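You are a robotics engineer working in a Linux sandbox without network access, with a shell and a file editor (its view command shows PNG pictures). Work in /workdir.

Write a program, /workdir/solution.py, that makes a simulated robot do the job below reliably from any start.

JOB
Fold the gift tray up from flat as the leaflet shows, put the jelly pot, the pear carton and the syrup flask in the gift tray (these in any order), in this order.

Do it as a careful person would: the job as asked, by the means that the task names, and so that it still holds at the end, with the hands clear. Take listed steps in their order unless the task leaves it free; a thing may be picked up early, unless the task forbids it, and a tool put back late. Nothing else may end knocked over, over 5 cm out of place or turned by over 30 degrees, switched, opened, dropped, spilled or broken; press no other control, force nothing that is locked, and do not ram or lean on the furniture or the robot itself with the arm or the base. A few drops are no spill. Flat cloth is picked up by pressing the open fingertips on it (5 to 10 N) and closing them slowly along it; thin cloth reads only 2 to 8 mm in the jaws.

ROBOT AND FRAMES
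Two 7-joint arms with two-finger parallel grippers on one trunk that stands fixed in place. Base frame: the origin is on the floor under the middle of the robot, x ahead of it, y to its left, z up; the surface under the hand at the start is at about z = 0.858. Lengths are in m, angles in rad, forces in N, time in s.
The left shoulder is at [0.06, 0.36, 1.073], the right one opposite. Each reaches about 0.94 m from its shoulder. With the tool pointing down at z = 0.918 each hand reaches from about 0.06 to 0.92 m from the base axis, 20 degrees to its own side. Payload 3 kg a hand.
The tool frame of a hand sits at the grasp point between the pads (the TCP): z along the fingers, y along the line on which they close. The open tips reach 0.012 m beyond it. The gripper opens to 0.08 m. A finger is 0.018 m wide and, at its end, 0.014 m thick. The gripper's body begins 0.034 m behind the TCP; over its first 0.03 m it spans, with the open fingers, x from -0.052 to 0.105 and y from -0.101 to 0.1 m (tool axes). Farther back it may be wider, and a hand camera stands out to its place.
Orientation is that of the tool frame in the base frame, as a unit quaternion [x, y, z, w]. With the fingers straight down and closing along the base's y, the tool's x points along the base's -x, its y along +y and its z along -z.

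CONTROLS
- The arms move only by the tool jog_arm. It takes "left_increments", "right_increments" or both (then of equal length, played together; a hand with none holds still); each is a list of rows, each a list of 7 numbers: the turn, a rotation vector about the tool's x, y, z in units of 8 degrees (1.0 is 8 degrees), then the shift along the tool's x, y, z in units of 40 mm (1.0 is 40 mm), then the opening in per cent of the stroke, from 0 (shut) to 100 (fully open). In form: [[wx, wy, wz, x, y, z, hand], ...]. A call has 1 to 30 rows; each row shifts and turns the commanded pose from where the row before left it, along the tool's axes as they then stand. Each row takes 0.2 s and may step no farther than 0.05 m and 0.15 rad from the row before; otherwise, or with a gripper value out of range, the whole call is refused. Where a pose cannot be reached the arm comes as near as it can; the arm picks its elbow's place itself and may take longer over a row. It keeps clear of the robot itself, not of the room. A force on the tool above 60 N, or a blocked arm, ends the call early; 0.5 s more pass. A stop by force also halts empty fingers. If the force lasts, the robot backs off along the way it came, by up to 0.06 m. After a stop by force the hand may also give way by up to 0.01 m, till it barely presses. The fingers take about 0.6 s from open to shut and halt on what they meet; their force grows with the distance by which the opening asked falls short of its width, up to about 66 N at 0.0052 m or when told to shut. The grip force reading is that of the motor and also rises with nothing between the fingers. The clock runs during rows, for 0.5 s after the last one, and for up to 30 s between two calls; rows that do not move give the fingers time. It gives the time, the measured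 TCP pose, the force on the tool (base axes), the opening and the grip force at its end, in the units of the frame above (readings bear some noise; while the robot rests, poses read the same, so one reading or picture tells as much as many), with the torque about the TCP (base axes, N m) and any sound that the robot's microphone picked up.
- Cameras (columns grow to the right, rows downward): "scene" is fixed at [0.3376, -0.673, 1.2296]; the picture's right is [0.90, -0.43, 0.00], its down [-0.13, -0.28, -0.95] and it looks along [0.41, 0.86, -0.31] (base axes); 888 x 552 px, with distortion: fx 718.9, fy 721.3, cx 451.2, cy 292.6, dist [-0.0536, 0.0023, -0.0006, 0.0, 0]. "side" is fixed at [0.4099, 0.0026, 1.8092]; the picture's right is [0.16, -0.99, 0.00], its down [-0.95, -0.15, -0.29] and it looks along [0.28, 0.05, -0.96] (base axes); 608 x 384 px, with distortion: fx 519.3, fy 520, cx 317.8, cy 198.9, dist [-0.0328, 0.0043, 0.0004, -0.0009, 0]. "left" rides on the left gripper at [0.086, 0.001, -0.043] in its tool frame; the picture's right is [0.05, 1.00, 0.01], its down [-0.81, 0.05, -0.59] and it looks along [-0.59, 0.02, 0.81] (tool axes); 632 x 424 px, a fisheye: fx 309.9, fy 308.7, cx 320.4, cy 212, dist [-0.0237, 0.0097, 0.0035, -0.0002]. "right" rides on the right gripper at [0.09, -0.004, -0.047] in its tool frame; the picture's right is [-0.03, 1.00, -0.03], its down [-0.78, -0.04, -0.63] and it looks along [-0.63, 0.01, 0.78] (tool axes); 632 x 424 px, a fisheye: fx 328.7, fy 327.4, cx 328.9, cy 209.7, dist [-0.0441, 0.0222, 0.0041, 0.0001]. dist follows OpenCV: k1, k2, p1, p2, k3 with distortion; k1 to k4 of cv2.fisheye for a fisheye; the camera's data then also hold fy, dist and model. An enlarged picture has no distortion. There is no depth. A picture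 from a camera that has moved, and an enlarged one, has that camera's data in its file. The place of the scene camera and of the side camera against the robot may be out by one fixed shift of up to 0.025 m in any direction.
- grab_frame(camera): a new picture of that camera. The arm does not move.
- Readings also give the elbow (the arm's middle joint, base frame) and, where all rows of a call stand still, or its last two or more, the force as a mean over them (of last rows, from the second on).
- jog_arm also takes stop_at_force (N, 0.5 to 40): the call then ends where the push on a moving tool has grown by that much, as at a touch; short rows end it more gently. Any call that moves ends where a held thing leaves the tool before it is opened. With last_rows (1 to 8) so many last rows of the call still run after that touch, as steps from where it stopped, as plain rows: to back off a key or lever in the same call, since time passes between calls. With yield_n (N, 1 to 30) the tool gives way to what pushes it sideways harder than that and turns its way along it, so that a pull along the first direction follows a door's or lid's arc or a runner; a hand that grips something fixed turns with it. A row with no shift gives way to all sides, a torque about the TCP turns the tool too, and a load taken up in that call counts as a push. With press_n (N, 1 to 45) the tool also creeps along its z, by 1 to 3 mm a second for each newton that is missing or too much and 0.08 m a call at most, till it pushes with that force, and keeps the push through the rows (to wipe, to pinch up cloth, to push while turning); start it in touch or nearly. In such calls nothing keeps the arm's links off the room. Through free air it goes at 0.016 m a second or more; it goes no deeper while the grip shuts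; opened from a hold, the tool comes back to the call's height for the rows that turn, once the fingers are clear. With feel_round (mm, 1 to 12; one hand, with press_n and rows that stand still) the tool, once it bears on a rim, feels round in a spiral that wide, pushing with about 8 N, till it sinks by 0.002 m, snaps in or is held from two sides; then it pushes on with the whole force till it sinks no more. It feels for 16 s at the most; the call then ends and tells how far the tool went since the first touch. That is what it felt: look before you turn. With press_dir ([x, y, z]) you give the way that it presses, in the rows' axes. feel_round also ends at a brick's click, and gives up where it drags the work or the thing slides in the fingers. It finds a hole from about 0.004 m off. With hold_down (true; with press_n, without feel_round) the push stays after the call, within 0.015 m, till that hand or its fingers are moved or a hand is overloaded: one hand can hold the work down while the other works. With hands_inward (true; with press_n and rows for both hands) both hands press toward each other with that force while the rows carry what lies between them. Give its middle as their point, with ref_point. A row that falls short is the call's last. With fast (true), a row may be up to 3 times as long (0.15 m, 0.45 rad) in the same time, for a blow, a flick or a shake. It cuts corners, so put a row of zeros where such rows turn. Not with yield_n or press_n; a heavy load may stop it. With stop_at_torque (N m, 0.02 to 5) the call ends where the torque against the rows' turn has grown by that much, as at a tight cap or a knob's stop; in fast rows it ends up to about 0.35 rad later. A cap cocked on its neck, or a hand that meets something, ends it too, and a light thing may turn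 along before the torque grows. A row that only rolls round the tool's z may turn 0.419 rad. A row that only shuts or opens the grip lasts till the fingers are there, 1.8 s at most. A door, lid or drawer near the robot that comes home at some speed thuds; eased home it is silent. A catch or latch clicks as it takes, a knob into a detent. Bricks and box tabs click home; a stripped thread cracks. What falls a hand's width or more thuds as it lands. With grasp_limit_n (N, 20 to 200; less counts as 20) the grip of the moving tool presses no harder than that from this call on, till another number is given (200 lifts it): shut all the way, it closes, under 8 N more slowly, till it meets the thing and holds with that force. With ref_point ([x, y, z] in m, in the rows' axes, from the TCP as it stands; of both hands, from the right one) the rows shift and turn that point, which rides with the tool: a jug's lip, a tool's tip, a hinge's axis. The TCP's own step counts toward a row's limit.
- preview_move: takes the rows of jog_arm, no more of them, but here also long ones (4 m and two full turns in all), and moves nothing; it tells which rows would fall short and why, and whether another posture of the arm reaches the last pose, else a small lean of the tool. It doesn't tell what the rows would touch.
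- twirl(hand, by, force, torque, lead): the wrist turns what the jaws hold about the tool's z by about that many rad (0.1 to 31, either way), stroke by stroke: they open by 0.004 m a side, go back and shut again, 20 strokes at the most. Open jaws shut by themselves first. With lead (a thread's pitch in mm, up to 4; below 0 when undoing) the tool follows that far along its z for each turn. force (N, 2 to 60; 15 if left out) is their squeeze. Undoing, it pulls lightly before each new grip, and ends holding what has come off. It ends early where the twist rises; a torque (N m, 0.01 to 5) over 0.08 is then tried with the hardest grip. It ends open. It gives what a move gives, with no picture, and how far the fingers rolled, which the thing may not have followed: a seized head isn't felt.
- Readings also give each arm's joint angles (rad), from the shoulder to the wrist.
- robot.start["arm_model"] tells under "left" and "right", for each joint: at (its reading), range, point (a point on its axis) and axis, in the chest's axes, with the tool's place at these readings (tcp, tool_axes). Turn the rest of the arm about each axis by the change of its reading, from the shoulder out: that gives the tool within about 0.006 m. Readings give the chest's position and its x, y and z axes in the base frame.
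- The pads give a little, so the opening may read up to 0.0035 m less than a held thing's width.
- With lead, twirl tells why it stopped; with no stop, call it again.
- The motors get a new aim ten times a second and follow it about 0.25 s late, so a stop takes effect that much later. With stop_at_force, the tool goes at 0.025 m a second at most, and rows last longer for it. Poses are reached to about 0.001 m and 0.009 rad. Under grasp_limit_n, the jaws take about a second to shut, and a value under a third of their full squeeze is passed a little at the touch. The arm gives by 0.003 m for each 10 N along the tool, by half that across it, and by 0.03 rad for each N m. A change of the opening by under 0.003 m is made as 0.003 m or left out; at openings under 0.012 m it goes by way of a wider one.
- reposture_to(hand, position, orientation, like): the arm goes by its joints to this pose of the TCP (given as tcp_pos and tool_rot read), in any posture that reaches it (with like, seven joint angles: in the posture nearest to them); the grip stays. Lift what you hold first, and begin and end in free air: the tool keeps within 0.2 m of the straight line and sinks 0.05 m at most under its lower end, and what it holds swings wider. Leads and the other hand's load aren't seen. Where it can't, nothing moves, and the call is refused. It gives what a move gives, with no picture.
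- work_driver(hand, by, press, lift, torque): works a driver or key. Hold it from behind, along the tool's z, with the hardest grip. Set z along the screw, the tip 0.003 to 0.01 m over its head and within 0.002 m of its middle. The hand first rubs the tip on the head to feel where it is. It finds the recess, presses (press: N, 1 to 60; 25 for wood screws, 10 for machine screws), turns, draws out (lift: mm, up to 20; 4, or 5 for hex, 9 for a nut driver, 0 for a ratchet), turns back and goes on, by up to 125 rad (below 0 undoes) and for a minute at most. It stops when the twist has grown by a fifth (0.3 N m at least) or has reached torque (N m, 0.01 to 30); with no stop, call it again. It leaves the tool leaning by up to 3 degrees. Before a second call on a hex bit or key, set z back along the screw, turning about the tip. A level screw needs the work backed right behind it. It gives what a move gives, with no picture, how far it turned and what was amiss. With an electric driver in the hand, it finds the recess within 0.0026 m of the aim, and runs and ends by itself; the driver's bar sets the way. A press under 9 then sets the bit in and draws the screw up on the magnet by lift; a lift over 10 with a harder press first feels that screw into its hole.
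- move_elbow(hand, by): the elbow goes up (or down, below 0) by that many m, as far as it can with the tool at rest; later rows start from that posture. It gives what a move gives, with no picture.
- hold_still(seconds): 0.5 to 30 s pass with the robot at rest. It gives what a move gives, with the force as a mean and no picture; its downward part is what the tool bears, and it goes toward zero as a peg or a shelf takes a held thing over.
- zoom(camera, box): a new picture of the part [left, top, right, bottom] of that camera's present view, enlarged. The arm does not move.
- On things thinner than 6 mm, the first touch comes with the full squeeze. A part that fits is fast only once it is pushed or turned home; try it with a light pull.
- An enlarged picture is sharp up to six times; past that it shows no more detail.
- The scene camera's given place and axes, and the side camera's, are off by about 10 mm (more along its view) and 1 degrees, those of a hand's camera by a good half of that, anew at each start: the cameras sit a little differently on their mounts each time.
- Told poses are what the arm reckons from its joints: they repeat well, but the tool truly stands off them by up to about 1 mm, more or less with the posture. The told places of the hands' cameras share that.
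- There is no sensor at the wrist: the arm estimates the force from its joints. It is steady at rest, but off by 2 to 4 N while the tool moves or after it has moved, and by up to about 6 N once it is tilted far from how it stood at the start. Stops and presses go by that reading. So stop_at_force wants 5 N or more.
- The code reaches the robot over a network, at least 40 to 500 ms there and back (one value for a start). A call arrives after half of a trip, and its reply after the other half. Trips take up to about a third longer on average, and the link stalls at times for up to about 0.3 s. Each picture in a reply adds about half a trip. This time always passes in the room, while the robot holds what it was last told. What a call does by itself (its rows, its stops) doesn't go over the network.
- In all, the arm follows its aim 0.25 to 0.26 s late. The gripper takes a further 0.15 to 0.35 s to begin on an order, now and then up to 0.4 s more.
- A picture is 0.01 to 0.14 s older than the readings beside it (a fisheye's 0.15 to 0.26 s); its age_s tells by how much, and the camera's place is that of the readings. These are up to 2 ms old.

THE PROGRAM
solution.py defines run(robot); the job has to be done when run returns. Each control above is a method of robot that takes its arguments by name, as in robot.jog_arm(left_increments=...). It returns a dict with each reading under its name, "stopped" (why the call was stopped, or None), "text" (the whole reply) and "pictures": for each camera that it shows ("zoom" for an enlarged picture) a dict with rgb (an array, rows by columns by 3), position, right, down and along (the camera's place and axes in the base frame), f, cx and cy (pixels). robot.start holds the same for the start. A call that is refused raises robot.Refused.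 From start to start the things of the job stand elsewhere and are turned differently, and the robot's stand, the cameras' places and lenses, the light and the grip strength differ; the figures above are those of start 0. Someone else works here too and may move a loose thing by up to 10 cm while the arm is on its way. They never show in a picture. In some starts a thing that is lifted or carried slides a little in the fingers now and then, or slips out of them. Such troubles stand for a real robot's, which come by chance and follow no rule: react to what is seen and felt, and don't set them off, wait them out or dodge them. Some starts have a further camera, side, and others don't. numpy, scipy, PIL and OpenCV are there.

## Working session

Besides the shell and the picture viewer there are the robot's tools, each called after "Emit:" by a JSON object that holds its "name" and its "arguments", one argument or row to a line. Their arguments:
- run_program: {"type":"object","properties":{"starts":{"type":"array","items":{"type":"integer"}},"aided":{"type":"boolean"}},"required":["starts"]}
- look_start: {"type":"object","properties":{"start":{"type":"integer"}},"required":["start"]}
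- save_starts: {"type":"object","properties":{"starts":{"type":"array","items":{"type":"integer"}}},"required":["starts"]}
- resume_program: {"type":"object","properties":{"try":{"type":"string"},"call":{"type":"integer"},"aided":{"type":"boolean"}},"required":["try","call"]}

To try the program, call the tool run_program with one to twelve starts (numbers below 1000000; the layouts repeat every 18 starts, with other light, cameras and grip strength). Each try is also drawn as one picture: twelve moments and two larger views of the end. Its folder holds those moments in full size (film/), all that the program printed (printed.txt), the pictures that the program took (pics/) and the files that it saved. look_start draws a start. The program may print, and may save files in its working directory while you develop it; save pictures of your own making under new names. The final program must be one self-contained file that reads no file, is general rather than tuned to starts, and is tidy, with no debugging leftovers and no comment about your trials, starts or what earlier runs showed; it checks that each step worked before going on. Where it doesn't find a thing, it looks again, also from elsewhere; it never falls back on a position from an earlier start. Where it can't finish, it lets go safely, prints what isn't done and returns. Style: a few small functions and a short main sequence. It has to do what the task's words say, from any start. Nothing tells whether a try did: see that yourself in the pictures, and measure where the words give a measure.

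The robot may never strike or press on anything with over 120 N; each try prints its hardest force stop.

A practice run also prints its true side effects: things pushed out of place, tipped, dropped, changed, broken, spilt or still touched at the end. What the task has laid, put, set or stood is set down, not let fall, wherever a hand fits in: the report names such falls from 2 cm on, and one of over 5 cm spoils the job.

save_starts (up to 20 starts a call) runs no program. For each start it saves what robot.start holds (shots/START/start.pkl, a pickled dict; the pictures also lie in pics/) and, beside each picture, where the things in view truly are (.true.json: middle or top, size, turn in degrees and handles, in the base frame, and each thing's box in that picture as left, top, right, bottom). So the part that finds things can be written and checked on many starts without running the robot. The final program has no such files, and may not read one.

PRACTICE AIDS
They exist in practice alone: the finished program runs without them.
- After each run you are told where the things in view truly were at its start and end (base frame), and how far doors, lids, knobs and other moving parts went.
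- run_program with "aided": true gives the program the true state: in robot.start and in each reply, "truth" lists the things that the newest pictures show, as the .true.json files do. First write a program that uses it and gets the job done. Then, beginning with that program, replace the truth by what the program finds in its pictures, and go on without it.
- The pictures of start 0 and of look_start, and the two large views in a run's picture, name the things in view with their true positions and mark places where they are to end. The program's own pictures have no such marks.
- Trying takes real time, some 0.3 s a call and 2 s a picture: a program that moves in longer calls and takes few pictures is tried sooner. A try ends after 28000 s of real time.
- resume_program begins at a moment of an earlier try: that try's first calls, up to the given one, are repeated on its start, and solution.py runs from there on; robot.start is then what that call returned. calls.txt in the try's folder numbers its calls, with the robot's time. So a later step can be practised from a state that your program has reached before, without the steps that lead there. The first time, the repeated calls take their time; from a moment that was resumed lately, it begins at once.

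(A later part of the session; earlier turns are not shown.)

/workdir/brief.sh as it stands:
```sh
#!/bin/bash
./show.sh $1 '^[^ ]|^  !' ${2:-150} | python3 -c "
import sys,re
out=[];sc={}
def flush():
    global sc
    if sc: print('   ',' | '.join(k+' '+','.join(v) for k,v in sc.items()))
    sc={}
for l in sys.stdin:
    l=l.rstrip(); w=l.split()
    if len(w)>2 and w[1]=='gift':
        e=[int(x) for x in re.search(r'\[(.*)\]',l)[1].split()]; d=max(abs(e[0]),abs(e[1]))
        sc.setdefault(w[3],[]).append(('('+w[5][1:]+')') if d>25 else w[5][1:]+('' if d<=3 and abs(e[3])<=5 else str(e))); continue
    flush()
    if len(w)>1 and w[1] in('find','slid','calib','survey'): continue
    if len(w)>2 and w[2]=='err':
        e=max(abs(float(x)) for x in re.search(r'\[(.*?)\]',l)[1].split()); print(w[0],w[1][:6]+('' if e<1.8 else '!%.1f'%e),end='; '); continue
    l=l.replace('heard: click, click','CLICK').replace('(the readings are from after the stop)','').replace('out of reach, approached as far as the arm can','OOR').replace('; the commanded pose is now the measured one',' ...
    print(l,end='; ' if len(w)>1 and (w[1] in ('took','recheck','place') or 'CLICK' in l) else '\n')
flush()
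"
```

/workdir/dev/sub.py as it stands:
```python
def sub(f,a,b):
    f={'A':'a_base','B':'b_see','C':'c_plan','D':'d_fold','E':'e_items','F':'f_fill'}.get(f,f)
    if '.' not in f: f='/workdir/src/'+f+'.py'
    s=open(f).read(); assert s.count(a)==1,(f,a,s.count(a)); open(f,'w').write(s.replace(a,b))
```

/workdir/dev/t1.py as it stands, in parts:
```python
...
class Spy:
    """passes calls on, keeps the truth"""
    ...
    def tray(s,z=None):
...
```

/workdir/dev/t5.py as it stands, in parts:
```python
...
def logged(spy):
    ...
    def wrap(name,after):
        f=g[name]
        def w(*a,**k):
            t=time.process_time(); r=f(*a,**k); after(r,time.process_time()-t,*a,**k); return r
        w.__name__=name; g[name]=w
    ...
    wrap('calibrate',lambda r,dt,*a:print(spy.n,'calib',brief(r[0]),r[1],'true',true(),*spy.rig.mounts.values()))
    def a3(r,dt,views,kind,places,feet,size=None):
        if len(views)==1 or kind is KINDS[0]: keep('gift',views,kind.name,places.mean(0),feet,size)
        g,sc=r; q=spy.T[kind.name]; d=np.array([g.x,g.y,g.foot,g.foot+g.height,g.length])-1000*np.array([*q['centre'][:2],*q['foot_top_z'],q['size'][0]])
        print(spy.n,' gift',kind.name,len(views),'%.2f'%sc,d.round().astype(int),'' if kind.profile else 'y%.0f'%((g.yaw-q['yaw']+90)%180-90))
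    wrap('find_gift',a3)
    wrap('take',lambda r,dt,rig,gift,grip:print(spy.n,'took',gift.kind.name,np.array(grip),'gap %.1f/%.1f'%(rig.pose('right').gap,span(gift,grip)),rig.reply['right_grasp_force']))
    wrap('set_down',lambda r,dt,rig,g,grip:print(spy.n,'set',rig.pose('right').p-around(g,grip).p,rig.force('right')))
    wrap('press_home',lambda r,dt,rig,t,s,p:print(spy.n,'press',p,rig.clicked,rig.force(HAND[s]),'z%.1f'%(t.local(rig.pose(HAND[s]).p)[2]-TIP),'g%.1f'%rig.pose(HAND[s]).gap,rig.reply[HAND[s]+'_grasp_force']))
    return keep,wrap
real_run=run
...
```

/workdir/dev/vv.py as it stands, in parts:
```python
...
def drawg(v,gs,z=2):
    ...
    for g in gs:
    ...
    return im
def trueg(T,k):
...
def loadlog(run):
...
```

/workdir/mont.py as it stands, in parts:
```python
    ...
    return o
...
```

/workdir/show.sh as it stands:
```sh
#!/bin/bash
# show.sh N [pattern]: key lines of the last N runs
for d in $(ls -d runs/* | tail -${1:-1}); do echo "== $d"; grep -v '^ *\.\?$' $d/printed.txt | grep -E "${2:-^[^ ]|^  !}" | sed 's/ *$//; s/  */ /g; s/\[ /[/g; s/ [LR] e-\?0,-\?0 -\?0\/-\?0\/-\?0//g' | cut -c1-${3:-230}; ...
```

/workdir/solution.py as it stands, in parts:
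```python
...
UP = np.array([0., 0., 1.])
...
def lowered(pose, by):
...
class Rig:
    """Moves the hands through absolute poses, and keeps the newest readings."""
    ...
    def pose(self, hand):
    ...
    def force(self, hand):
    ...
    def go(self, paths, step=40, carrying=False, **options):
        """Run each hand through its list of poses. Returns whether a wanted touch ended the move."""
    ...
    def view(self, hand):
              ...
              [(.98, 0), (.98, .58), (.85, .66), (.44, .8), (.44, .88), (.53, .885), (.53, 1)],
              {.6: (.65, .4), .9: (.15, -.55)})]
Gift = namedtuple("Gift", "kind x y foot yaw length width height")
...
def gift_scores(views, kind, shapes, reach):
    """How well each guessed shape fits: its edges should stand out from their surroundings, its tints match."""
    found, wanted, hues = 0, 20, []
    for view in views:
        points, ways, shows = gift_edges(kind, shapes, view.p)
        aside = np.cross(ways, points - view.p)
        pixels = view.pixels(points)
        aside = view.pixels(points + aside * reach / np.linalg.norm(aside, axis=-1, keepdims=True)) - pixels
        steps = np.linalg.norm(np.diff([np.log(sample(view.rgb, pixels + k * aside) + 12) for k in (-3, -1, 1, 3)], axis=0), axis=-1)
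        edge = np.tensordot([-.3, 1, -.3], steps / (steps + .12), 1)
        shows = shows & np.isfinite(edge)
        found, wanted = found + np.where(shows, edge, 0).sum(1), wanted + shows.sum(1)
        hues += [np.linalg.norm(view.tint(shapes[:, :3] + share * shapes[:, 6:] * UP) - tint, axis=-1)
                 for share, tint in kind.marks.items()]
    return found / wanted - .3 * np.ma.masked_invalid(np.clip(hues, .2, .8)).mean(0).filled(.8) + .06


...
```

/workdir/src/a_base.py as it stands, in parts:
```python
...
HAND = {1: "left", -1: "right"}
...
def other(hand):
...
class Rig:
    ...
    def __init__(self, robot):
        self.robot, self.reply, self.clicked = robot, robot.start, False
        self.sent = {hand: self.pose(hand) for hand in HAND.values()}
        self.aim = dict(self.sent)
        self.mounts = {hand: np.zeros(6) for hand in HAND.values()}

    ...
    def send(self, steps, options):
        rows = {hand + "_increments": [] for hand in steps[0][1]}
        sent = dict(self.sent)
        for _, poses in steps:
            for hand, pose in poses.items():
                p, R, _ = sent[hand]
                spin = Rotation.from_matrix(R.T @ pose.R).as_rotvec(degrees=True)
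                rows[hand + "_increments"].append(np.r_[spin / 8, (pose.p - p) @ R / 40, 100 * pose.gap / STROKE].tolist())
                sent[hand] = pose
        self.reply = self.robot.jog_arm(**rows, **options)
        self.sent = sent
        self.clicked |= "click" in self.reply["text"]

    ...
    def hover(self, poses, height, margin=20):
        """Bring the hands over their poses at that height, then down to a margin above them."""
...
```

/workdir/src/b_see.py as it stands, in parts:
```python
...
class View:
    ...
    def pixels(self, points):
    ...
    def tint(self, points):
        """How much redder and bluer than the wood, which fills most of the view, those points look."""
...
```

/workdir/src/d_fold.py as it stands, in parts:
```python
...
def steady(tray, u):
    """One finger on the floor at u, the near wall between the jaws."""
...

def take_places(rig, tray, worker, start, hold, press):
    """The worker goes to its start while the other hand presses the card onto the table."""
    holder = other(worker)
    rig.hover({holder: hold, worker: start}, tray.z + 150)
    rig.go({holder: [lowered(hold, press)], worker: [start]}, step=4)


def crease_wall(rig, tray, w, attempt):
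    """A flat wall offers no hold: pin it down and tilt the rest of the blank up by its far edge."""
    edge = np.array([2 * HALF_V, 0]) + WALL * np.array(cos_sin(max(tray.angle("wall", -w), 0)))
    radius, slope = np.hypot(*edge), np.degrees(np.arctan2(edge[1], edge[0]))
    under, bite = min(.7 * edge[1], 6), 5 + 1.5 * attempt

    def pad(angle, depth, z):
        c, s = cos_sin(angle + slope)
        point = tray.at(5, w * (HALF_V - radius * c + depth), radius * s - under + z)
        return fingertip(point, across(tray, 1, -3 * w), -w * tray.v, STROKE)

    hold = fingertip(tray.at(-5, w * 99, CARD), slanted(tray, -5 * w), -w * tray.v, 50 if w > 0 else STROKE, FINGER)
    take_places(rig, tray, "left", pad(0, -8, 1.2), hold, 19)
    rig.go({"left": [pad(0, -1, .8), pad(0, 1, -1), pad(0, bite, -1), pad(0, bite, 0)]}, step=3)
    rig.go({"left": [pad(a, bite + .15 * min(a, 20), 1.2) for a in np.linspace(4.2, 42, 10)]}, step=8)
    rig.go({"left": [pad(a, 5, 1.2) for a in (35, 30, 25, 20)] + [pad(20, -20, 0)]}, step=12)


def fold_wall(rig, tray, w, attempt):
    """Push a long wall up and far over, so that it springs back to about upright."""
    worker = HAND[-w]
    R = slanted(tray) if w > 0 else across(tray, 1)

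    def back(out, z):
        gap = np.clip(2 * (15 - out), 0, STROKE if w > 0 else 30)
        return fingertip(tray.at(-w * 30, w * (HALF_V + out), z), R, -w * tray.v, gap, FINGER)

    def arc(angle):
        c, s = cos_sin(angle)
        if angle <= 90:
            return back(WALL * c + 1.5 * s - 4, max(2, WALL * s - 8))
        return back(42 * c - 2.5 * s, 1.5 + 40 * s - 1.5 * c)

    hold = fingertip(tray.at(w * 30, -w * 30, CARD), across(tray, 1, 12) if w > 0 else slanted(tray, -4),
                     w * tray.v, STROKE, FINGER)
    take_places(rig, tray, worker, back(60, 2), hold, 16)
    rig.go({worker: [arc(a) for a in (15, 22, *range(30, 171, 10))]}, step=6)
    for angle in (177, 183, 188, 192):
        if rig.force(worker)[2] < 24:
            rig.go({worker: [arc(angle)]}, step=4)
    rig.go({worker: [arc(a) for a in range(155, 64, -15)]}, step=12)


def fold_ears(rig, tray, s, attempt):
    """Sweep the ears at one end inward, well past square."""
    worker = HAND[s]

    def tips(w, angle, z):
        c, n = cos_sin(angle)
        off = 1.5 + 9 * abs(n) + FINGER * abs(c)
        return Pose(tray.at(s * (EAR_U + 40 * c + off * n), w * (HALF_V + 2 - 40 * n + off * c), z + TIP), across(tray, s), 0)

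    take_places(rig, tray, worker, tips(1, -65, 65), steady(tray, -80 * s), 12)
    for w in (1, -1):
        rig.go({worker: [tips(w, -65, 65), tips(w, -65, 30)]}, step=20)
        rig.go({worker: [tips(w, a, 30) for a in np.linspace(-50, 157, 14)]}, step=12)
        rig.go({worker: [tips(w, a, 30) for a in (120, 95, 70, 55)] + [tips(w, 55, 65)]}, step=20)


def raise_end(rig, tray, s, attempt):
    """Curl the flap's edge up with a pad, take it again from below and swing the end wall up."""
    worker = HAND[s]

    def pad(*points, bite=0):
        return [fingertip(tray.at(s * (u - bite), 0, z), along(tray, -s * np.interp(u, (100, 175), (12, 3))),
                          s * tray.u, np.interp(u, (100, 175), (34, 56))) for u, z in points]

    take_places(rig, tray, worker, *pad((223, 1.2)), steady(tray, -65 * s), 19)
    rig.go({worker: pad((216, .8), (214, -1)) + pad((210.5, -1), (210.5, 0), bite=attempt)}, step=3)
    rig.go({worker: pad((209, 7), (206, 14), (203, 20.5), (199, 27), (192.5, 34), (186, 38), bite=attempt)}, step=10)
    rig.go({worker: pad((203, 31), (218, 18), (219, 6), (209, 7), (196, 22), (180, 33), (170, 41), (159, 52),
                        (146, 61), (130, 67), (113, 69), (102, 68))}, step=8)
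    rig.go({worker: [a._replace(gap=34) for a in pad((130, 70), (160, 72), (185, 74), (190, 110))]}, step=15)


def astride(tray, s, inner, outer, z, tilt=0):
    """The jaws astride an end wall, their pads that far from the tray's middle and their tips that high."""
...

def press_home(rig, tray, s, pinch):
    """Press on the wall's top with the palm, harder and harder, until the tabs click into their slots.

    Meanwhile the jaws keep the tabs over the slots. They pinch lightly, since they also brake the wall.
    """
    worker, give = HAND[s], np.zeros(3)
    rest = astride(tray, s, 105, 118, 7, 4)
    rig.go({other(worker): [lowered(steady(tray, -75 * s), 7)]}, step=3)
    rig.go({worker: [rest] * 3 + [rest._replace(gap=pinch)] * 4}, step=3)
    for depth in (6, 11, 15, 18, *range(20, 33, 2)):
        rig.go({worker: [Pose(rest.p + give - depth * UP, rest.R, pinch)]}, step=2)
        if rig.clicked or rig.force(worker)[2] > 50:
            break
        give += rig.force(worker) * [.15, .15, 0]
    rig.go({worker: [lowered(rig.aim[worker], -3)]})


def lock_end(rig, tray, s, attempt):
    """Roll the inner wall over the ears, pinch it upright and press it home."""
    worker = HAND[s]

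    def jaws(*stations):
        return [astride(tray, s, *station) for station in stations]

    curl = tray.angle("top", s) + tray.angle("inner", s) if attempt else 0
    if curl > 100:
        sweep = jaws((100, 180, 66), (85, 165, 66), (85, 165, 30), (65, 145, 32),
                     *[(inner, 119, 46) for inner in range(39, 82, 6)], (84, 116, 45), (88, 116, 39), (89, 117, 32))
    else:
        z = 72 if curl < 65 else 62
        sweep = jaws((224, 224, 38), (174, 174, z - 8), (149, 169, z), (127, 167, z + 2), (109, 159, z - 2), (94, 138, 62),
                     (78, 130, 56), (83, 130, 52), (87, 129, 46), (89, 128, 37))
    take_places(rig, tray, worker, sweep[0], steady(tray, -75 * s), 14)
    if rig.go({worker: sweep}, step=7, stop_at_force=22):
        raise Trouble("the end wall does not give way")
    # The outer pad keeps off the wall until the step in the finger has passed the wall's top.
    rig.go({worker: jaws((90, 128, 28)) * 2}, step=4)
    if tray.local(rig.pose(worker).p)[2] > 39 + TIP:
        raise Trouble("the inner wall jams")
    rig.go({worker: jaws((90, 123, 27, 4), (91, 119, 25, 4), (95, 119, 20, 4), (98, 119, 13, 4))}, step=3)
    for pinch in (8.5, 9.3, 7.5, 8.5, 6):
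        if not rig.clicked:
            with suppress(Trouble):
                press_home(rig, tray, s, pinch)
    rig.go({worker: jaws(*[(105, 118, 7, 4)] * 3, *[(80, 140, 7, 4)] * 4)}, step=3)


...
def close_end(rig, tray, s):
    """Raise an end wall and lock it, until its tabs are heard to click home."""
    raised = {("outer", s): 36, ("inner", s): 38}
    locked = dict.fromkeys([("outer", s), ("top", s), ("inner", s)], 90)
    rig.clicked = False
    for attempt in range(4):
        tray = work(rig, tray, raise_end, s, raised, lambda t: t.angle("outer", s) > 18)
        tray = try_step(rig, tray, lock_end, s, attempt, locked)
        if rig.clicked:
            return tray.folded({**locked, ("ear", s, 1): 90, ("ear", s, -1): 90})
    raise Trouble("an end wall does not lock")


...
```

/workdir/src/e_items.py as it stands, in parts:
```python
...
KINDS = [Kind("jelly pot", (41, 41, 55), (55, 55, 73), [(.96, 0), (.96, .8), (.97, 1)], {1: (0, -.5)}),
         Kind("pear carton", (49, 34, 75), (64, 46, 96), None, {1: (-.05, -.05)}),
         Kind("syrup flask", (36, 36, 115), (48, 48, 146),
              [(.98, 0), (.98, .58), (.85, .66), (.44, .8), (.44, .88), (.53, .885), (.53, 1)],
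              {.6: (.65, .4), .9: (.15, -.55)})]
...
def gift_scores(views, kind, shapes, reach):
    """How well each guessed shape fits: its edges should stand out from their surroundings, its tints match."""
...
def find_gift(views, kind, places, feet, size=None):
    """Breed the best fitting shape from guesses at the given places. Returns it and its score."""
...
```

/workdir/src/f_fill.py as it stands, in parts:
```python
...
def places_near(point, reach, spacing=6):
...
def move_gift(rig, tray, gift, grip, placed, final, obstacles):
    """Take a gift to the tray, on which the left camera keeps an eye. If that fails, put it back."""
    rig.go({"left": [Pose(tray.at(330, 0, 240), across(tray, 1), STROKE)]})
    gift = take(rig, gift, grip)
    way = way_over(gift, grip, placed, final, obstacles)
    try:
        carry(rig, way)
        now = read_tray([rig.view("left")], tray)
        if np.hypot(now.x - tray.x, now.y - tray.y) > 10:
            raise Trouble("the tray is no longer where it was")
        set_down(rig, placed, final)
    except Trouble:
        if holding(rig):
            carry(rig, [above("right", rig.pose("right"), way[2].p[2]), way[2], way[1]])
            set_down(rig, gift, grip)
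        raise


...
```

```bash
cd /workdir && ./brief.sh 6 200
```

```text
== runs/097_start0
10 place (500.0 230.0 0.0 z860.0) w 0,0; 34 crease; 43 crease; 53 fold_w; 64 fold_w; 78 fold_e; 90 fold_e; 100 raise_;  ! 113 CLICK 45.0 12.2; 114 press 8.5 True [-0.1 -1.3 35.8] z6.1 g9.7 12.8
119 lock_e; 129 raise_; 147 press 8.5 False [-1.2 -1.8 44.7] z6.4 g9.4 13.8
 ! 148 CLICK 16.0 44.8; 151 press 9.3 True [0.6 3.6 3.3] z6.1 g9.4 4.2
156 lock_e; FOLDED 156
    pot .31 | carton .35 | flask .30
    carton .30
186 took pear carton [-18.7 0. 24. 26. ] gap 42.5/42.2 7.1; 188 recheck 0.2 -1.8 c0.25; 191 set [1.1 -0.4 -2.8] [0.1 0.2 1.4]
    pot .29,(.16) | carton (.19),.35 | flask .30,(.08)
    pot .20
207 took jelly pot [30 0 24 26] gap 48.6/47.5 19.7; 209 recheck 0.4 -1.9 c0.31; 212 set [-0.5 -0.2 0.7] [1.3 1.3 1.8]
    pot (.08),.31 | carton (.18),.36 | flask .31,(.07)
    flask .28
228 took syrup flask [15 0 24 26] gap 23.8/23.3 20.4; 230 recheck 0.5 -2.3 c0.32; 233 set [-0. 0.5 0.7] [1.6 0. 1.1]
    pot (.10),.27 | carton (.19),.34 | flask (.09),.31
The tray is folded, and the three gifts stand in it.
== runs/097_start2
10 place (490.0 210.0 0.0 z860.0) w 0,0; 34 crease; 43 crease; 54 fold_w; 65 fold_w; 79 fold_e; 91 fold_e; 101 raise_;  ! 110 CLICK 29.8 8.1; 111 press 8.5 True [-0.6 2.3 21.6] z6.2 g10.2 7.6
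116 lock_e;  ! 118 stopped in row 10 (left hand): the force on the tool passed its limit at 94 N 
raise_end broke off: stopped in row 10 (left hand): the force on the tool passed its limit at 94 N 
123 raise_;  ! 125 stopped in row 10 (left hand): the force on the tool passed its limit at 88 N 
raise_end broke off: stopped in row 10 (left hand): the force on the tool passed its limit at 88 N 
130 raise_;  ! 132 stopped in row 10 (left hand): the force on the tool passed its limit at 107 N 
raise_end broke off: stopped in row 10 (left hand): the force on the tool passed its limit at 107 N 
137 raise_!2.9;  ! 139 stopped in row 10 (left hand): the force on the tool passed its limit at 84 N 
raise_end broke off: stopped in row 10 (left hand): the force on the tool passed its limit at 84 N 
144 raise_!4.1; The tray is neither fully folded nor filled: raise_end did not work.
== runs/097_start4
10 place (500.0 310.0 -10.0 z860.0) w 0,0; 34 crease; 43 crease; 54 fold_w; 66 fold_w; 80 fold_e; 92 fold_e; 102 raise_;  ! 113 CLICK 38.5 11.1; 114 press 8.5 True [0.4 -0.1 28.4] z6.0 g10.4 8.3
119 lock_e; 129 raise_; 147 press 8.5 False [0.7 0.6 46.1] z7.5 g11.0 9.8
 ! 151 CLICK 14.5 21.8; 152 press 9.3 True [-4.8 -5.1 17.4] z6.4 g10.4 3.5
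157 lock_e; FOLDED 157
    pot .32 | carton .37 | flask .36
    carton .32
190 took pear carton [-48.5 12. 24. 26. ] gap 56.3/56.1 10.1; 192 recheck -0.7 -1.9 c0.26; 195 set [0.1 -0. -1.4] [-2.4 -0.5 0.7]
    pot .32,(.11) | carton (.20),.31 | flask .35,(.05)
    pot .28
211 took jelly pot [30 0 24 26] gap 49.3/48.3 20.1; 213 recheck -0.5 -2.0 c0.31; 216 set [0.8 -0.4 -0.9] [-1.9 0.4 2.1]
    pot .18,.31 | carton (.21),.33 | flask .35,(.08)
    flask .26
232 took syrup flask [15 0 24 26] gap 23.8/22.7 20.3; 234 recheck 0.9 5.0 c0.26; 237 set [0.1 0.4 0.3] [-0.3 0. 2.8]
    pot .20[0, -4, 5, 5, 0],.28 | carton (.19),.30 | flask (.11),.30
The tray is folded, and the three gifts stand in it.
== runs/097_start5
9 place (490.0 180.0 -5.0 z860.0) w 0,0; 33 crease; 42 crease; 55 fold_w; 66 fold_w; 77 fold_w; 91 fold_e; 103 fold_e; 113 raise_;  ! 124 CLICK 37.4 10.8; 125 press 8.5 True [-1.2 2.3 28. ] z4.9 g9.9 7.8
130 lock_e; 140 raise_;  ! 154 CLICK 13.5 42.2; 155 press 8.5 True [1.9 0.6 36.5] z6.8 g9.4 16.9
160 lock_e!2.3; FOLDED 160
    pot .33 | carton .36 | flask .36
    carton .29
185 took pear carton [48.3 12. 24. 26. ] gap 41.1/40.5 6.6; 187 recheck 0.8 -3.7 c0.21; 190 set [1.2 -0. 0.7] [-0.3 1.8 0. ]
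    pot .33,(.11) | carton (.22),.35 | flask .37,(.11)
    pot .26
206 took jelly pot [15 0 24 26] gap 50.4/51.5 18.1; 208 recheck 0.7 -3.9 c0.27; 211 set [0.6 0.3 1.1] [0.3 0.2 0.4]
    pot (.14),.31 | carton (.21),.34 | flask .36,(.12)
    flask .28
227 took syrup flask [15 0 24 26] gap 22.1/20.8 18.3; 229 recheck 1.8 4.1 c0.23; 232 set [-1.2 -0.8 -1.8] [-0.5 1.3 0.2]
    pot (.14),.28 | carton (.21),.33 | flask (.13),.26
The tray is folded, and the three gifts stand in it.
== runs/097_start6
10 place (500.0 210.0 -5.0 z860.0) w 0,0; 34 crease; 43 crease; 52 fold_w; 63 fold_w; 74 fold_w; 88 fold_e; 100 fold_e; 110 raise_; 123 press 8.5 False [-1.1 1.9 39.9] z6.5 g9.5 24.1
 ! 124 CLICK 39.9 11.1; 127 press 9.3 True [-0.2 3.2 4.6] z5.7 g9.5 4.7
132 lock_e; 142 raise_; 162 press 8.5 False [0.8 2.2 45.2] z7.1 g9.1 22.1
 ! 164 CLICK 14.4 0.9; 166 press 9.3 True [-6.1 -5.3 6.6] z6.1 g9.5 5.6
171 lock_e; FOLDED 171
    pot .33 | carton .35 | flask .33
    pot .20
190 took jelly pot [15 0 24 26] gap 50.9/50.9 19.7; 192 recheck -0.7 7.2 c0.24; 195 set [0.5 -0.5 1.4] [-0.1 0.9 0.6]
    pot (.12),.32 | carton .35,(.19) | flask .32,(.10)
    carton .26
222 took pear carton [-12.3 25. 24. 26. ] gap 42.6/42.7 10.1; 224 recheck -1.4 -0.7 c0.36; 227 set [-0.5 -0.7 -0.2] [0.2 0.1 0.2]
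    pot (.13),.33 | carton (.20),.37 | flask .33,(.10)
    flask .23
243 took syrup flask [15 0 24 26] gap 24.3/22.6 15.0; 245 recheck -1.2 -2.5 c0.31; 248 set [-1.4 -0.5 -3.5] [0.3 1.2 -0.5]
    pot (.12),.32 | carton (.18),.32 | flask (.09),.30
The tray is folded, and the three gifts stand in it.
== runs/097_start7
10 place (490.0 250.0 -10.0 z860.0) w 0,0; 34 crease; 43 crease; 54 fold_w; 66 fold_w; 80 fold_e; 92 fold_e; 102 raise_; 118 press 8.5 False [-0.3 -0.6 44.3] z6.7 g9.4 20.8
123 press 9.3 True [3.2 5.1 5.2] z6.0 g9.6 5.4
128 lock_e; 138 raise_;  ! 152 CLICK 13.3 41.1; 153 press 8.5 True [0.8 -0.7 35.4] z6.1 g9.8 8.7
158 lock_e; FOLDED 158
    pot .18 | carton .35 | flask .29
    flask .27
177 took syrup flask [15 0 24 26] gap 24.2/22.4 18.8; 179 recheck -1.3 -0.8 c0.19; 182 set [0.9 1.1 1.6] [0.8 -0.4 0.2]
    pot .17,(.12) | carton .34,(.18) | flask (.10),.30
    pot .23
198 took jelly pot [0 0 24 26] gap 49.6/47.0 20.4; 200 recheck -0.8 -1.1 c0.19; 203 set [0.4 -0. -2.9] [0.6 -0.9 -1.1]
    pot .14[9, -24, -1, 0, -2],.28 | carton .34,(.18) | flask (.09),.30
    carton .28
228 took pear carton [35.8 12. 24. 26. ] gap 57.3/57.3 3.2; 230 recheck 0.2 7.1 c0.13; 233 set [0.9 -0. -5.5] [0.5 -1.5 0.2]
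    pot .15[8, -22, -2, -1, -2],.26 | carton (.18),.36 | flask (.12),.31
The tray is folded, and the three gifts stand in it.
```

```bash
cd /workdir && grep -h "slid" runs/097*/printed.txt | cut -c1-60; grep -A1 "^116" runs/097_start2/printed.txt | cut -c1-150; cat > dev/t6.py <<'E'
def run(robot):
    spy=Spy(robot); rig=Rig(spy); p=rig.pose('left'); spy.grab_frame(camera='left'); spy.grab_frame(camera='right')
    try:
        for d in (0,6,10,12,13,14,15,16,16.5,17,17.5,18,18.5,19):
            rig.go({'left':[lowered(p,20+d)]},step=4); q=rig.pose('left'); print(d,q.p-p.p+20*UP,rig.force('left'),rig.reply['left_wrist_torque'],np.degrees(Rotation.from_matrix(p.R.T@q.R).as_rotvec()))
    except Trouble as e: print(e)
    print(' '*3000+'.')
E
cat src/*.py dev/t1.py dev/t6.py > solution.py
```

```text
14 slid z 858.0 (505.6 229.0 1.8 z858.5) w -0,-0 L e0,0 -0/-
14 slid z 855.3 (498.2 210.0 1.0 z855.5) w 0,-0 L e-0,0 -0/-
14 slid z 856.0 (508.0 308.0 -11.1 z855.5) w 0,-0 L e0,0 -0/
13 slid z 869.9 (498.6 178.8 -3.9 z869.5) w 0,0 L e0,0 -0/-0
14 slid z 856.0 (509.2 211.4 -2.7 z855.5) w 0,-0 L e-0,0 -0/
14 slid z 865.9 (498.0 248.0 -8.8 z865.5) w 0,-0 L e0,0 -0/0
116 lock_end err [-0.1 -1.  -0.1] c0.49 (507.2 214.6 -0.0 z855.5) w 88,88 L e90,90 90/81/98 R e79,81 0/-0/-0
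        read (507.1 213.6 -0.1 z855.3) w 88,87 L e81,81 90/90/199 R e79,80 0/0/0
```

Emit:
{"name": "resume_program", "arguments": {
  "try": "097_start2",
  "call": 117
}}

```text
start 2: the program ran to its end; ended at 293 s after 10 calls; force stops 1, the hardest at 65 N; side effects: gift tray is still touched; picture: runs/098_start2/film.png
truly, at the start (base frame, m): gift tray middle [0.557, 0.203, 0.857], turned 92.0 degrees; jelly pot middle [0.495, -0.166, 0.898], turned 3.0 degrees; gift tray inside top [0.553, 0.203, 0.858], turned 92.0 degrees; pear carton middle [0.581, -0.178, 0.91], turned -6.0 degrees; syrup flask middle [0.669, -0.157, 0.932], turned 120.0 degrees; hazelnut cup middle [0.581, -0.334, 0.893], turned -138.0 degrees; gift tray right board middle [0.575, -0.169, 0.861], turned -91.0 degrees; muesli bowl middle [0.787, -0.409, 0.883], turned 51.0 degrees; oat cup middle [0.555, -0.445, 0.893], turned -84.0 degrees; gift tray right back ear middle [0.464, 0.339, 0.857], turned to 0.0 degrees (shut 90.0, open 0.0); gift tray back wall middle [0.467, 0.2, 0.857], turned to 0.0 degrees (shut 90.0, open 0.0); gift tray leaflet middle [0.876, -0.017, 0.988], turned -98.0 degrees; gift tray right outer wall middle [0.553, 0.34, 0.857], turned to 0.0 degrees (shut 90.0, open 0.0); gift tray left inner wall middle [0.563, 0.011, 0.857], turned to 0.0 degrees (shut 90.0, open 0.0); gift tray right wall top middle [0.552, 0.368, 0.857], turned to 0.0 degrees (shut 90.0, open 0.0); gift tray right inner wall middle [0.551, 0.395, 0.857], turned to 0.0 degrees (shut 90.0, open 0.0)
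truly, at the end (base frame, m): gift tray middle [0.512, 0.214, 0.857], turned 90.0 degrees; jelly pot middle [0.495, -0.166, 0.898], turned 3.0 degrees; gift tray inside top [0.508, 0.214, 0.858], turned 90.0 degrees; pear carton middle [0.581, -0.178, 0.91], turned -6.0 degrees; syrup flask middle [0.669, -0.157, 0.932], turned 120.0 degrees; gift tray left inner wall middle [0.511, 0.022, 0.857], turned to -0.0 degrees (shut 90.0, open 0.0); gift tray left wall top middle [0.511, 0.049, 0.857], turned to -0.0 degrees (shut 90.0, open 0.0); gift tray right back ear middle [0.475, 0.324, 0.881], turned to 89.6 degrees (shut 90.0, open 0.0); gift tray back wall middle [0.445, 0.214, 0.881], turned to 88.0 degrees (shut 90.0, open 0.0); gift tray left outer wall middle [0.512, 0.076, 0.857], turned to 0.1 degrees (shut 90.0, open 0.0); gift tray left back ear middle [0.473, 0.099, 0.881], turned to 80.6 degrees (shut 90.0, open 0.0); gift tray right inner wall middle [0.513, 0.32, 0.882], turned to 98.2 degrees (shut 90.0, open 0.0); gift tray left front ear middle [0.55, 0.098, 0.881], turned to 79.0 degrees (shut 90.0, open 0.0); gift tray right outer wall middle [0.513, 0.327, 0.881], turned to 89.5 degrees (shut 90.0, open 0.0); gift tray right wall top middle [0.513, 0.324, 0.905], turned to 80.8 degrees (shut 90.0, open 0.0); gift tray right front ear middle [0.551, 0.324, 0.881], turned to 89.6 degrees (shut 90.0, open 0.0)
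truly, parts that move: gift tray right back ear turns from 90 (shut) to 0 (open) degrees: 0 at the start, -78.9 to 157.1 on the way, 89.6 at the end; gift tray back wall turns from 90 (shut) to 0 (open) degrees: 0 at the start, -0.1 to 161.5 on the way, 88 at the end; gift tray right outer wall turns from 90 (shut) to 0 (open) degrees: 0 at the start, -0.1 to 90.6 on the way, 89.5 at the end; gift tray left inner wall turns from 90 (shut) to 0 (open) degrees: 0 at the start, 0 to 0 on the way, -0 at the end; gift tray right wall top turns from 90 (shut) to 0 (open) degrees: 0 at the start, 0 to 81.5 on the way, 80.8 at the end; gift tray right inner wall turns from 90 (shut) to 0 (open) degrees: 0 at the start, 0 to 131.7 on the way, 98.2 at the end; gift tray left back ear turns from 90 (shut) to 0 (open) degrees: 0 at the start, -78.9 to 158.2 on the way, 80.6 at the end; gift tray left wall top turns from 90 (shut) to 0 (open) degrees: 0 at the start, 0 to 0 on the way, -0 at the end
                                                                                                                                                                                                                                                                                                                                                                                                                                                                                                                                                                                                                                                                                                                                                                                                                                                                                                                                                                                                                                                                                                                                                                                                                                                                                                                                                                                                                                                     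                                                                                                                                                                                                                                                                                                                                                                                                                                                                                                                                                                                                                                                                                                                                                                                                                                                                                                                                                                                                                                                                                                                                             .
```

```bash
cd /workdir && ./show.sh 1 '.' 200
```

```text
== runs/098_start2
0 [0.5 0.3 -0.4] [0.7 0.5 4. ] [0.08, 0.07, 0.15] [-0.1 -0.1 -0.1]
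6 [1.3 0. -2.8] [-4.2 4.5 16.9] [0.08, -0.43, 0.27] [-1.2 0.1 -0.2]
10 [1.8 0. -4.3] [-9.9 6.8 29.9] [0.09, -0.97, 0.26] [-1.9 0. -0.3]
12 [2.4 -0.2 -5. ] [-16.7 7.1 39.4] [0.01, -1.23, 0.34] [-2.4 0.1 -0.3]
13 [2.4 -0.3 -5.2] [-17. 8.6 41.8] [0.03, -1.33, 0.35] [-2.6 0.1 -0.4]
14 [2.7 -0.4 -5.4] [-19.5 9.3 47.1] [0.05, -1.47, 0.37] [-2.9 0.1 -0.5]
15 [2.8 -0.4 -5.6] [-21.9 7.8 52.1] [0.03, -1.61, 0.41] [-3.2 0. -0.5]
 ! 10 stopped in row 1 (left hand): the force on the tool passed its limit at 65 N (the readings are from after the stop); the commanded pose is now the measured one
stopped in row 1 (left hand): the force on the tool passed its limit at 65 N (the readings are from after the stop); the commanded pose is now the measured one
```

```bash
cd /workdir && python3 - <<'E'
exec(open('/workdir/dev/sub.py').read())
sub('D','''def take_places(rig, tray, worker, start, hold, press):
    """The worker goes to its start while the other hand presses the card onto the table."""
    holder = other(worker)
    rig.hover({holder: hold, worker: start}, tray.z + 150)
    rig.go({holder: [lowered(hold, press)], worker: [start]}, step=4)
''','''def press(rig, hand, force):
    """Press down harder and harder, giving way sideways, up to that force or until something clicks."""
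    clicks = rig.clicks
    for _ in range(14):
        felt, aim = rig.force(hand), rig.aim[hand]
        if np.linalg.norm(felt) > force or rig.clicks > clicks:
            return
        rig.go({hand: [aim._replace(p=aim.p + [*.15 * felt[:2], -np.clip((force - felt[2]) / 6, 1.5, 5)])]}, step=2)


def take_places(rig, tray, worker, start, hold, force):
    """The worker goes to its start, and the other hand presses the card onto the table."""
    holder = other(worker)
    rig.hover({holder: hold, worker: start}, tray.z + 150)
    rig.go({holder: [lowered(hold, 4)], worker: [start]}, step=4)
    press(rig, holder, force)
''')
sub('D','pad(0, -8, 1.2), hold, 19)','pad(0, -8, 1.2), hold, 42)')
sub('D','back(60, 2), hold, 16)','back(60, 2), hold, 38)')
sub('D','steady(tray, -80 * s), 12)','steady(tray, -80 * s), 28)')
sub('D','steady(tray, -65 * s), 19)','steady(tray, -65 * s), 44)')
sub('D','steady(tray, -75 * s), 14)','steady(tray, -75 * s), 33)')
s=open('src/d_fold.py').read()
i=s.index('def press_home'); j=s.index('def lock_end')
s=s[:i]+'''def press_home(rig, tray, s, pinch, force):
    """Press on the wall's top with the palm, so that the tabs click into their slots.

    Meanwhile the jaws keep the tabs over the slots. They pinch lightly, since they also brake the wall.
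    """
    worker, rest = HAND[s], astride(tray, s, 105, 118, 7, 4)
    rig.go({other(worker): [lowered(steady(tray, -75 * s), 7)]}, step=3)
    rig.go({worker: [rest] * 3 + [rest._replace(gap=pinch)] * 4}, step=3)
    press(rig, worker, force)
    rig.go({worker: [lowered(rig.aim[worker], -3)]})


'''+s[j:]
open('src/d_fold.py','w').write(s)
sub('D','''        if not rig.clicked:
            with suppress(Trouble):
                press_home(rig, tray, s, pinch)
''','''        if not rig.clicks:
            with suppress(Trouble):
                press_home(rig, tray, s, pinch, 50)
    press_home(rig, tray, s, 13, 38)
''')
sub('D','rig.clicked = False','rig.clicks = 0')
sub('D','if rig.clicked:','if rig.clicks:')
sub('A','self.robot, self.reply, self.clicked = robot, robot.start, False','self.robot, self.reply, self.clicks = robot, robot.start, 0')
sub('A','self.clicked |= "click" in self.reply["text"]','self.clicks += self.reply["text"].count("click")')
sub('F','now.y - tray.y) > 10','now.y - tray.y) > 14')
sub('dev/t5.py',"lambda r,dt,rig,t,s,p:print(spy.n,'press',p,rig.clicked,rig.force(HAND[s]),","lambda r,dt,rig,t,s,p,f:p==13 or print(spy.n,'press',p,rig.clicks,")
sub('dev/t5.py',"    return keep,wrap","    wrap('take_places',lambda r,dt,rig,t,w,st,hold,f:print(' hold',spy.n,f,rig.aim[other(w)].p-hold.p,rig.force(other(w))))\n    return keep,wrap")
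E
cat dev/vv.py; grep "gift jelly" runs/097_start7/printed.txt | cut -c1-100; ls runs/097_start7/pics | sed -n 25,40p
```

```text
import pickle,sys,time,glob
sys.path[:0]=['/workdir','/workdir/dev']
from mont import mont
for f in sorted(glob.glob('/workdir/src/*.py')): exec(compile(open(f).read(),f,'exec'))
exec(open('/workdir/dev/t1.py').read())
def draw(v,t,z=2):
    im=cv2.resize(np.ascontiguousarray(v.lens['rgb'][...,::-1]),None,fx=z,fy=z,interpolation=cv2.INTER_CUBIC)
    P,O,N=edges(t); px=v.pixels(on_face(v,P,N)); seen,q,_=match_edges(v,t,3)
    for i,p in enumerate(px): cv2.circle(im,tuple(int(round(x)) for x in np.clip((p+.5)*z-.5,-9,9999)),1,(0,255,0) if i in seen else (255,0,0),-1)
    return im
def drawg(v,gs,z=2):
    im=cv2.resize(np.ascontiguousarray(v.lens['rgb'][...,::-1]),None,fx=z,fy=z,interpolation=cv2.INTER_CUBIC)
    for g in gs:
        P,W,S=gift_edges(g.kind,np.array([g[1:]]),v.p)
        for p in v.pixels(P[S]): cv2.circle(im,tuple(int(round(x)) for x in np.clip((p+.5)*z-.5,-9,9999)),2,(0,255,0),-1)
    return im
def trueg(T,k):
    t=T[k.name]; return Gift(k,*(1000*np.array([*t['centre'][:2],t['foot_top_z'][0]])),t['yaw']%180,*(1000*np.array(t['size'])))
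def drawmap(vs,t,room,board,g,way):
    import warnings; warnings.simplefilter('ignore')
    rgb=np.nanmedian([sample(v.rgb,v.pixels(GRID+UP*t.z)) for v in vs],0); im=np.nan_to_num(rgb[...,::-1]).clip(0,255).astype('u1').copy()
    im[(room>0)&(room<5)]=(255,0,255)
    def dots(t,o,c):
        for p in ((t.at(0,0,0)+np.array(o)@[t.u,t.v]-GRID[0,0])/CELL).astype(int): im[max(p[0],0),p[1]]=c
    for w in way: dots(w,SLIDE_ROOM,(0,0,0))
    dots(g,FOLD_ROOM,(0,255,0)); p=((board-GRID[0,0])/CELL).astype(int); cv2.circle(im,(p[1],p[0]),2,(0,255,255),-1)
    return cv2.resize(im[::-1,::-1],None,fx=1.3,fy=1.3,interpolation=0)
def loadlog(run):
    out=[]
    for tag,n,vs,T,mounts,extra in pickle.load(open(f'/workdir/runs/{run}/log.pkl','rb')):
        views=[View(h,{**p,'rgb':cv2.imdecode(p['rgb'],1)},mounts[h]) for h,p in vs]
        sp=Spy.__new__(Spy); sp.T=T
        try: tr=sp.tray()
        except Exception: tr=None
        out.append(dict(tag=tag,n=n,views=views,T=T,true=tr,extra=extra))
    return out
171  gift jelly pot 3 0.18 [ 0 -1 -2  0 -2] 
192  gift jelly pot 3 0.17 [ 0 -1 -3 -2 -2] 
192  gift jelly pot 3 0.12 [  4 351  -5  -4  -2] 
195  gift jelly pot 1 0.23 [ 3 -1 -3 -2 -2] 
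213  gift jelly pot 3 0.14 [  9 -24  -1   0  -2] 
213  gift jelly pot 3 0.28 [ 1  0  0  1 -2] 
243  gift jelly pot 3 0.15 [  8 -22  -2  -1  -2] 
243  gift jelly pot 3 0.26 [ 0  0  2  4 -2] 
026_left.json
026_left.png
027_right.json
027_right.png
029_left.json
029_left.png
030_right.json
030_right.png
041_left.json
041_left.png
042_right.json
042_right.png
053_left.json
053_left.png
054_right.json
054_right.png
```

```bash
cd /workdir && cat > /tmp/a.py <<'E'
exec(open('/workdir/dev/vv.py').read())
L=[l for l in loadlog('097_start7') if l['tag']=='gift' and l['n']==171][0]
k=KINDS[0]; g,sc=find_gift(L['views'],k,places_near(L['extra'][1],210),L['extra'][2]); t=trueg(L['T'],k)
print(np.array(g[1:]),sc,np.array(t[1:]))
ims=[]
for v in L['views']:
    print(gift_scores([v],k,np.array([g[1:],t[1:]]),1)*100,100*v.tint(np.array([g.x,g.y,g.foot+g.height])))
    im=drawg(v,[g],2); c=(2*v.pixels(np.array([g.x,g.y,g.foot+30]))).astype(int)
    ims.append(cv2.getRectSubPix(im,(380,380),tuple(map(float,c))))
cv2.imwrite('v/a.png',np.hstack(ims))
E
python3 /tmp/a.py
```

```text
[ 516.9 -115.7  875.2   73.6   48.5   43.7   63.5] 0.18427295186218126 [ 517. -115.  877.   99.   51.   51.   62.]
[12.8 13. ] [ -8.3 -97.4]
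[12.1  9.1] [  -4.2 -116.1]
[3.8 3.6] [   0.1 -147.9]
```

View /workdir/v/a.png

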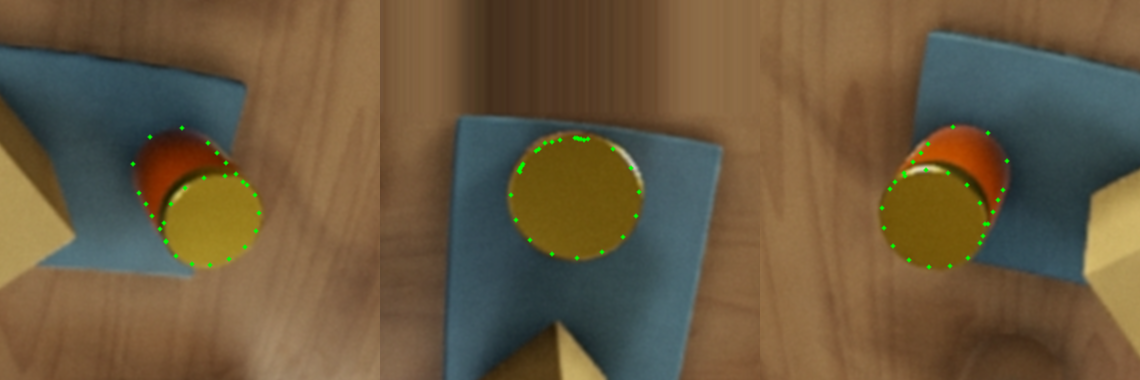

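```bash
cd /workdir && python3 - <<'E'
exec(open('/workdir/dev/sub.py').read())
sub('E','''        hues += [np.linalg.norm(view.tint(shapes[:, :3] + share * shapes[:, 6:] * UP) - tint, axis=-1)
                 for share, tint in kind.marks.items()]
''','''        for share, mark in kind.marks.items():
            tint = view.tint(shapes[:, :3] + share * shapes[:, 6:] * UP)
            strength = np.maximum(np.linalg.norm(tint, axis=1, keepdims=True) / .65, 1)
            hues.append(np.linalg.norm(tint / strength - mark, axis=1))
''')
sub('E','{.6: (.65, .4),','{.6: (.55, .34),')
E
python3 /tmp/a.py; cat src/*.py dev/t1.py dev/t5.py > solution.py
```

```text
[ 516.9 -115.7  874.9   19.3   48.5   43.6   63.2] 0.3200299446614316 [ 517. -115.  877.   99.   51.   51.   62.]
[21.4 21.2] [ -8.2 -98. ]
[26.1 23.3] [  -4.1 -116.2]
[21.9 21.6] [   0.3 -149. ]
```

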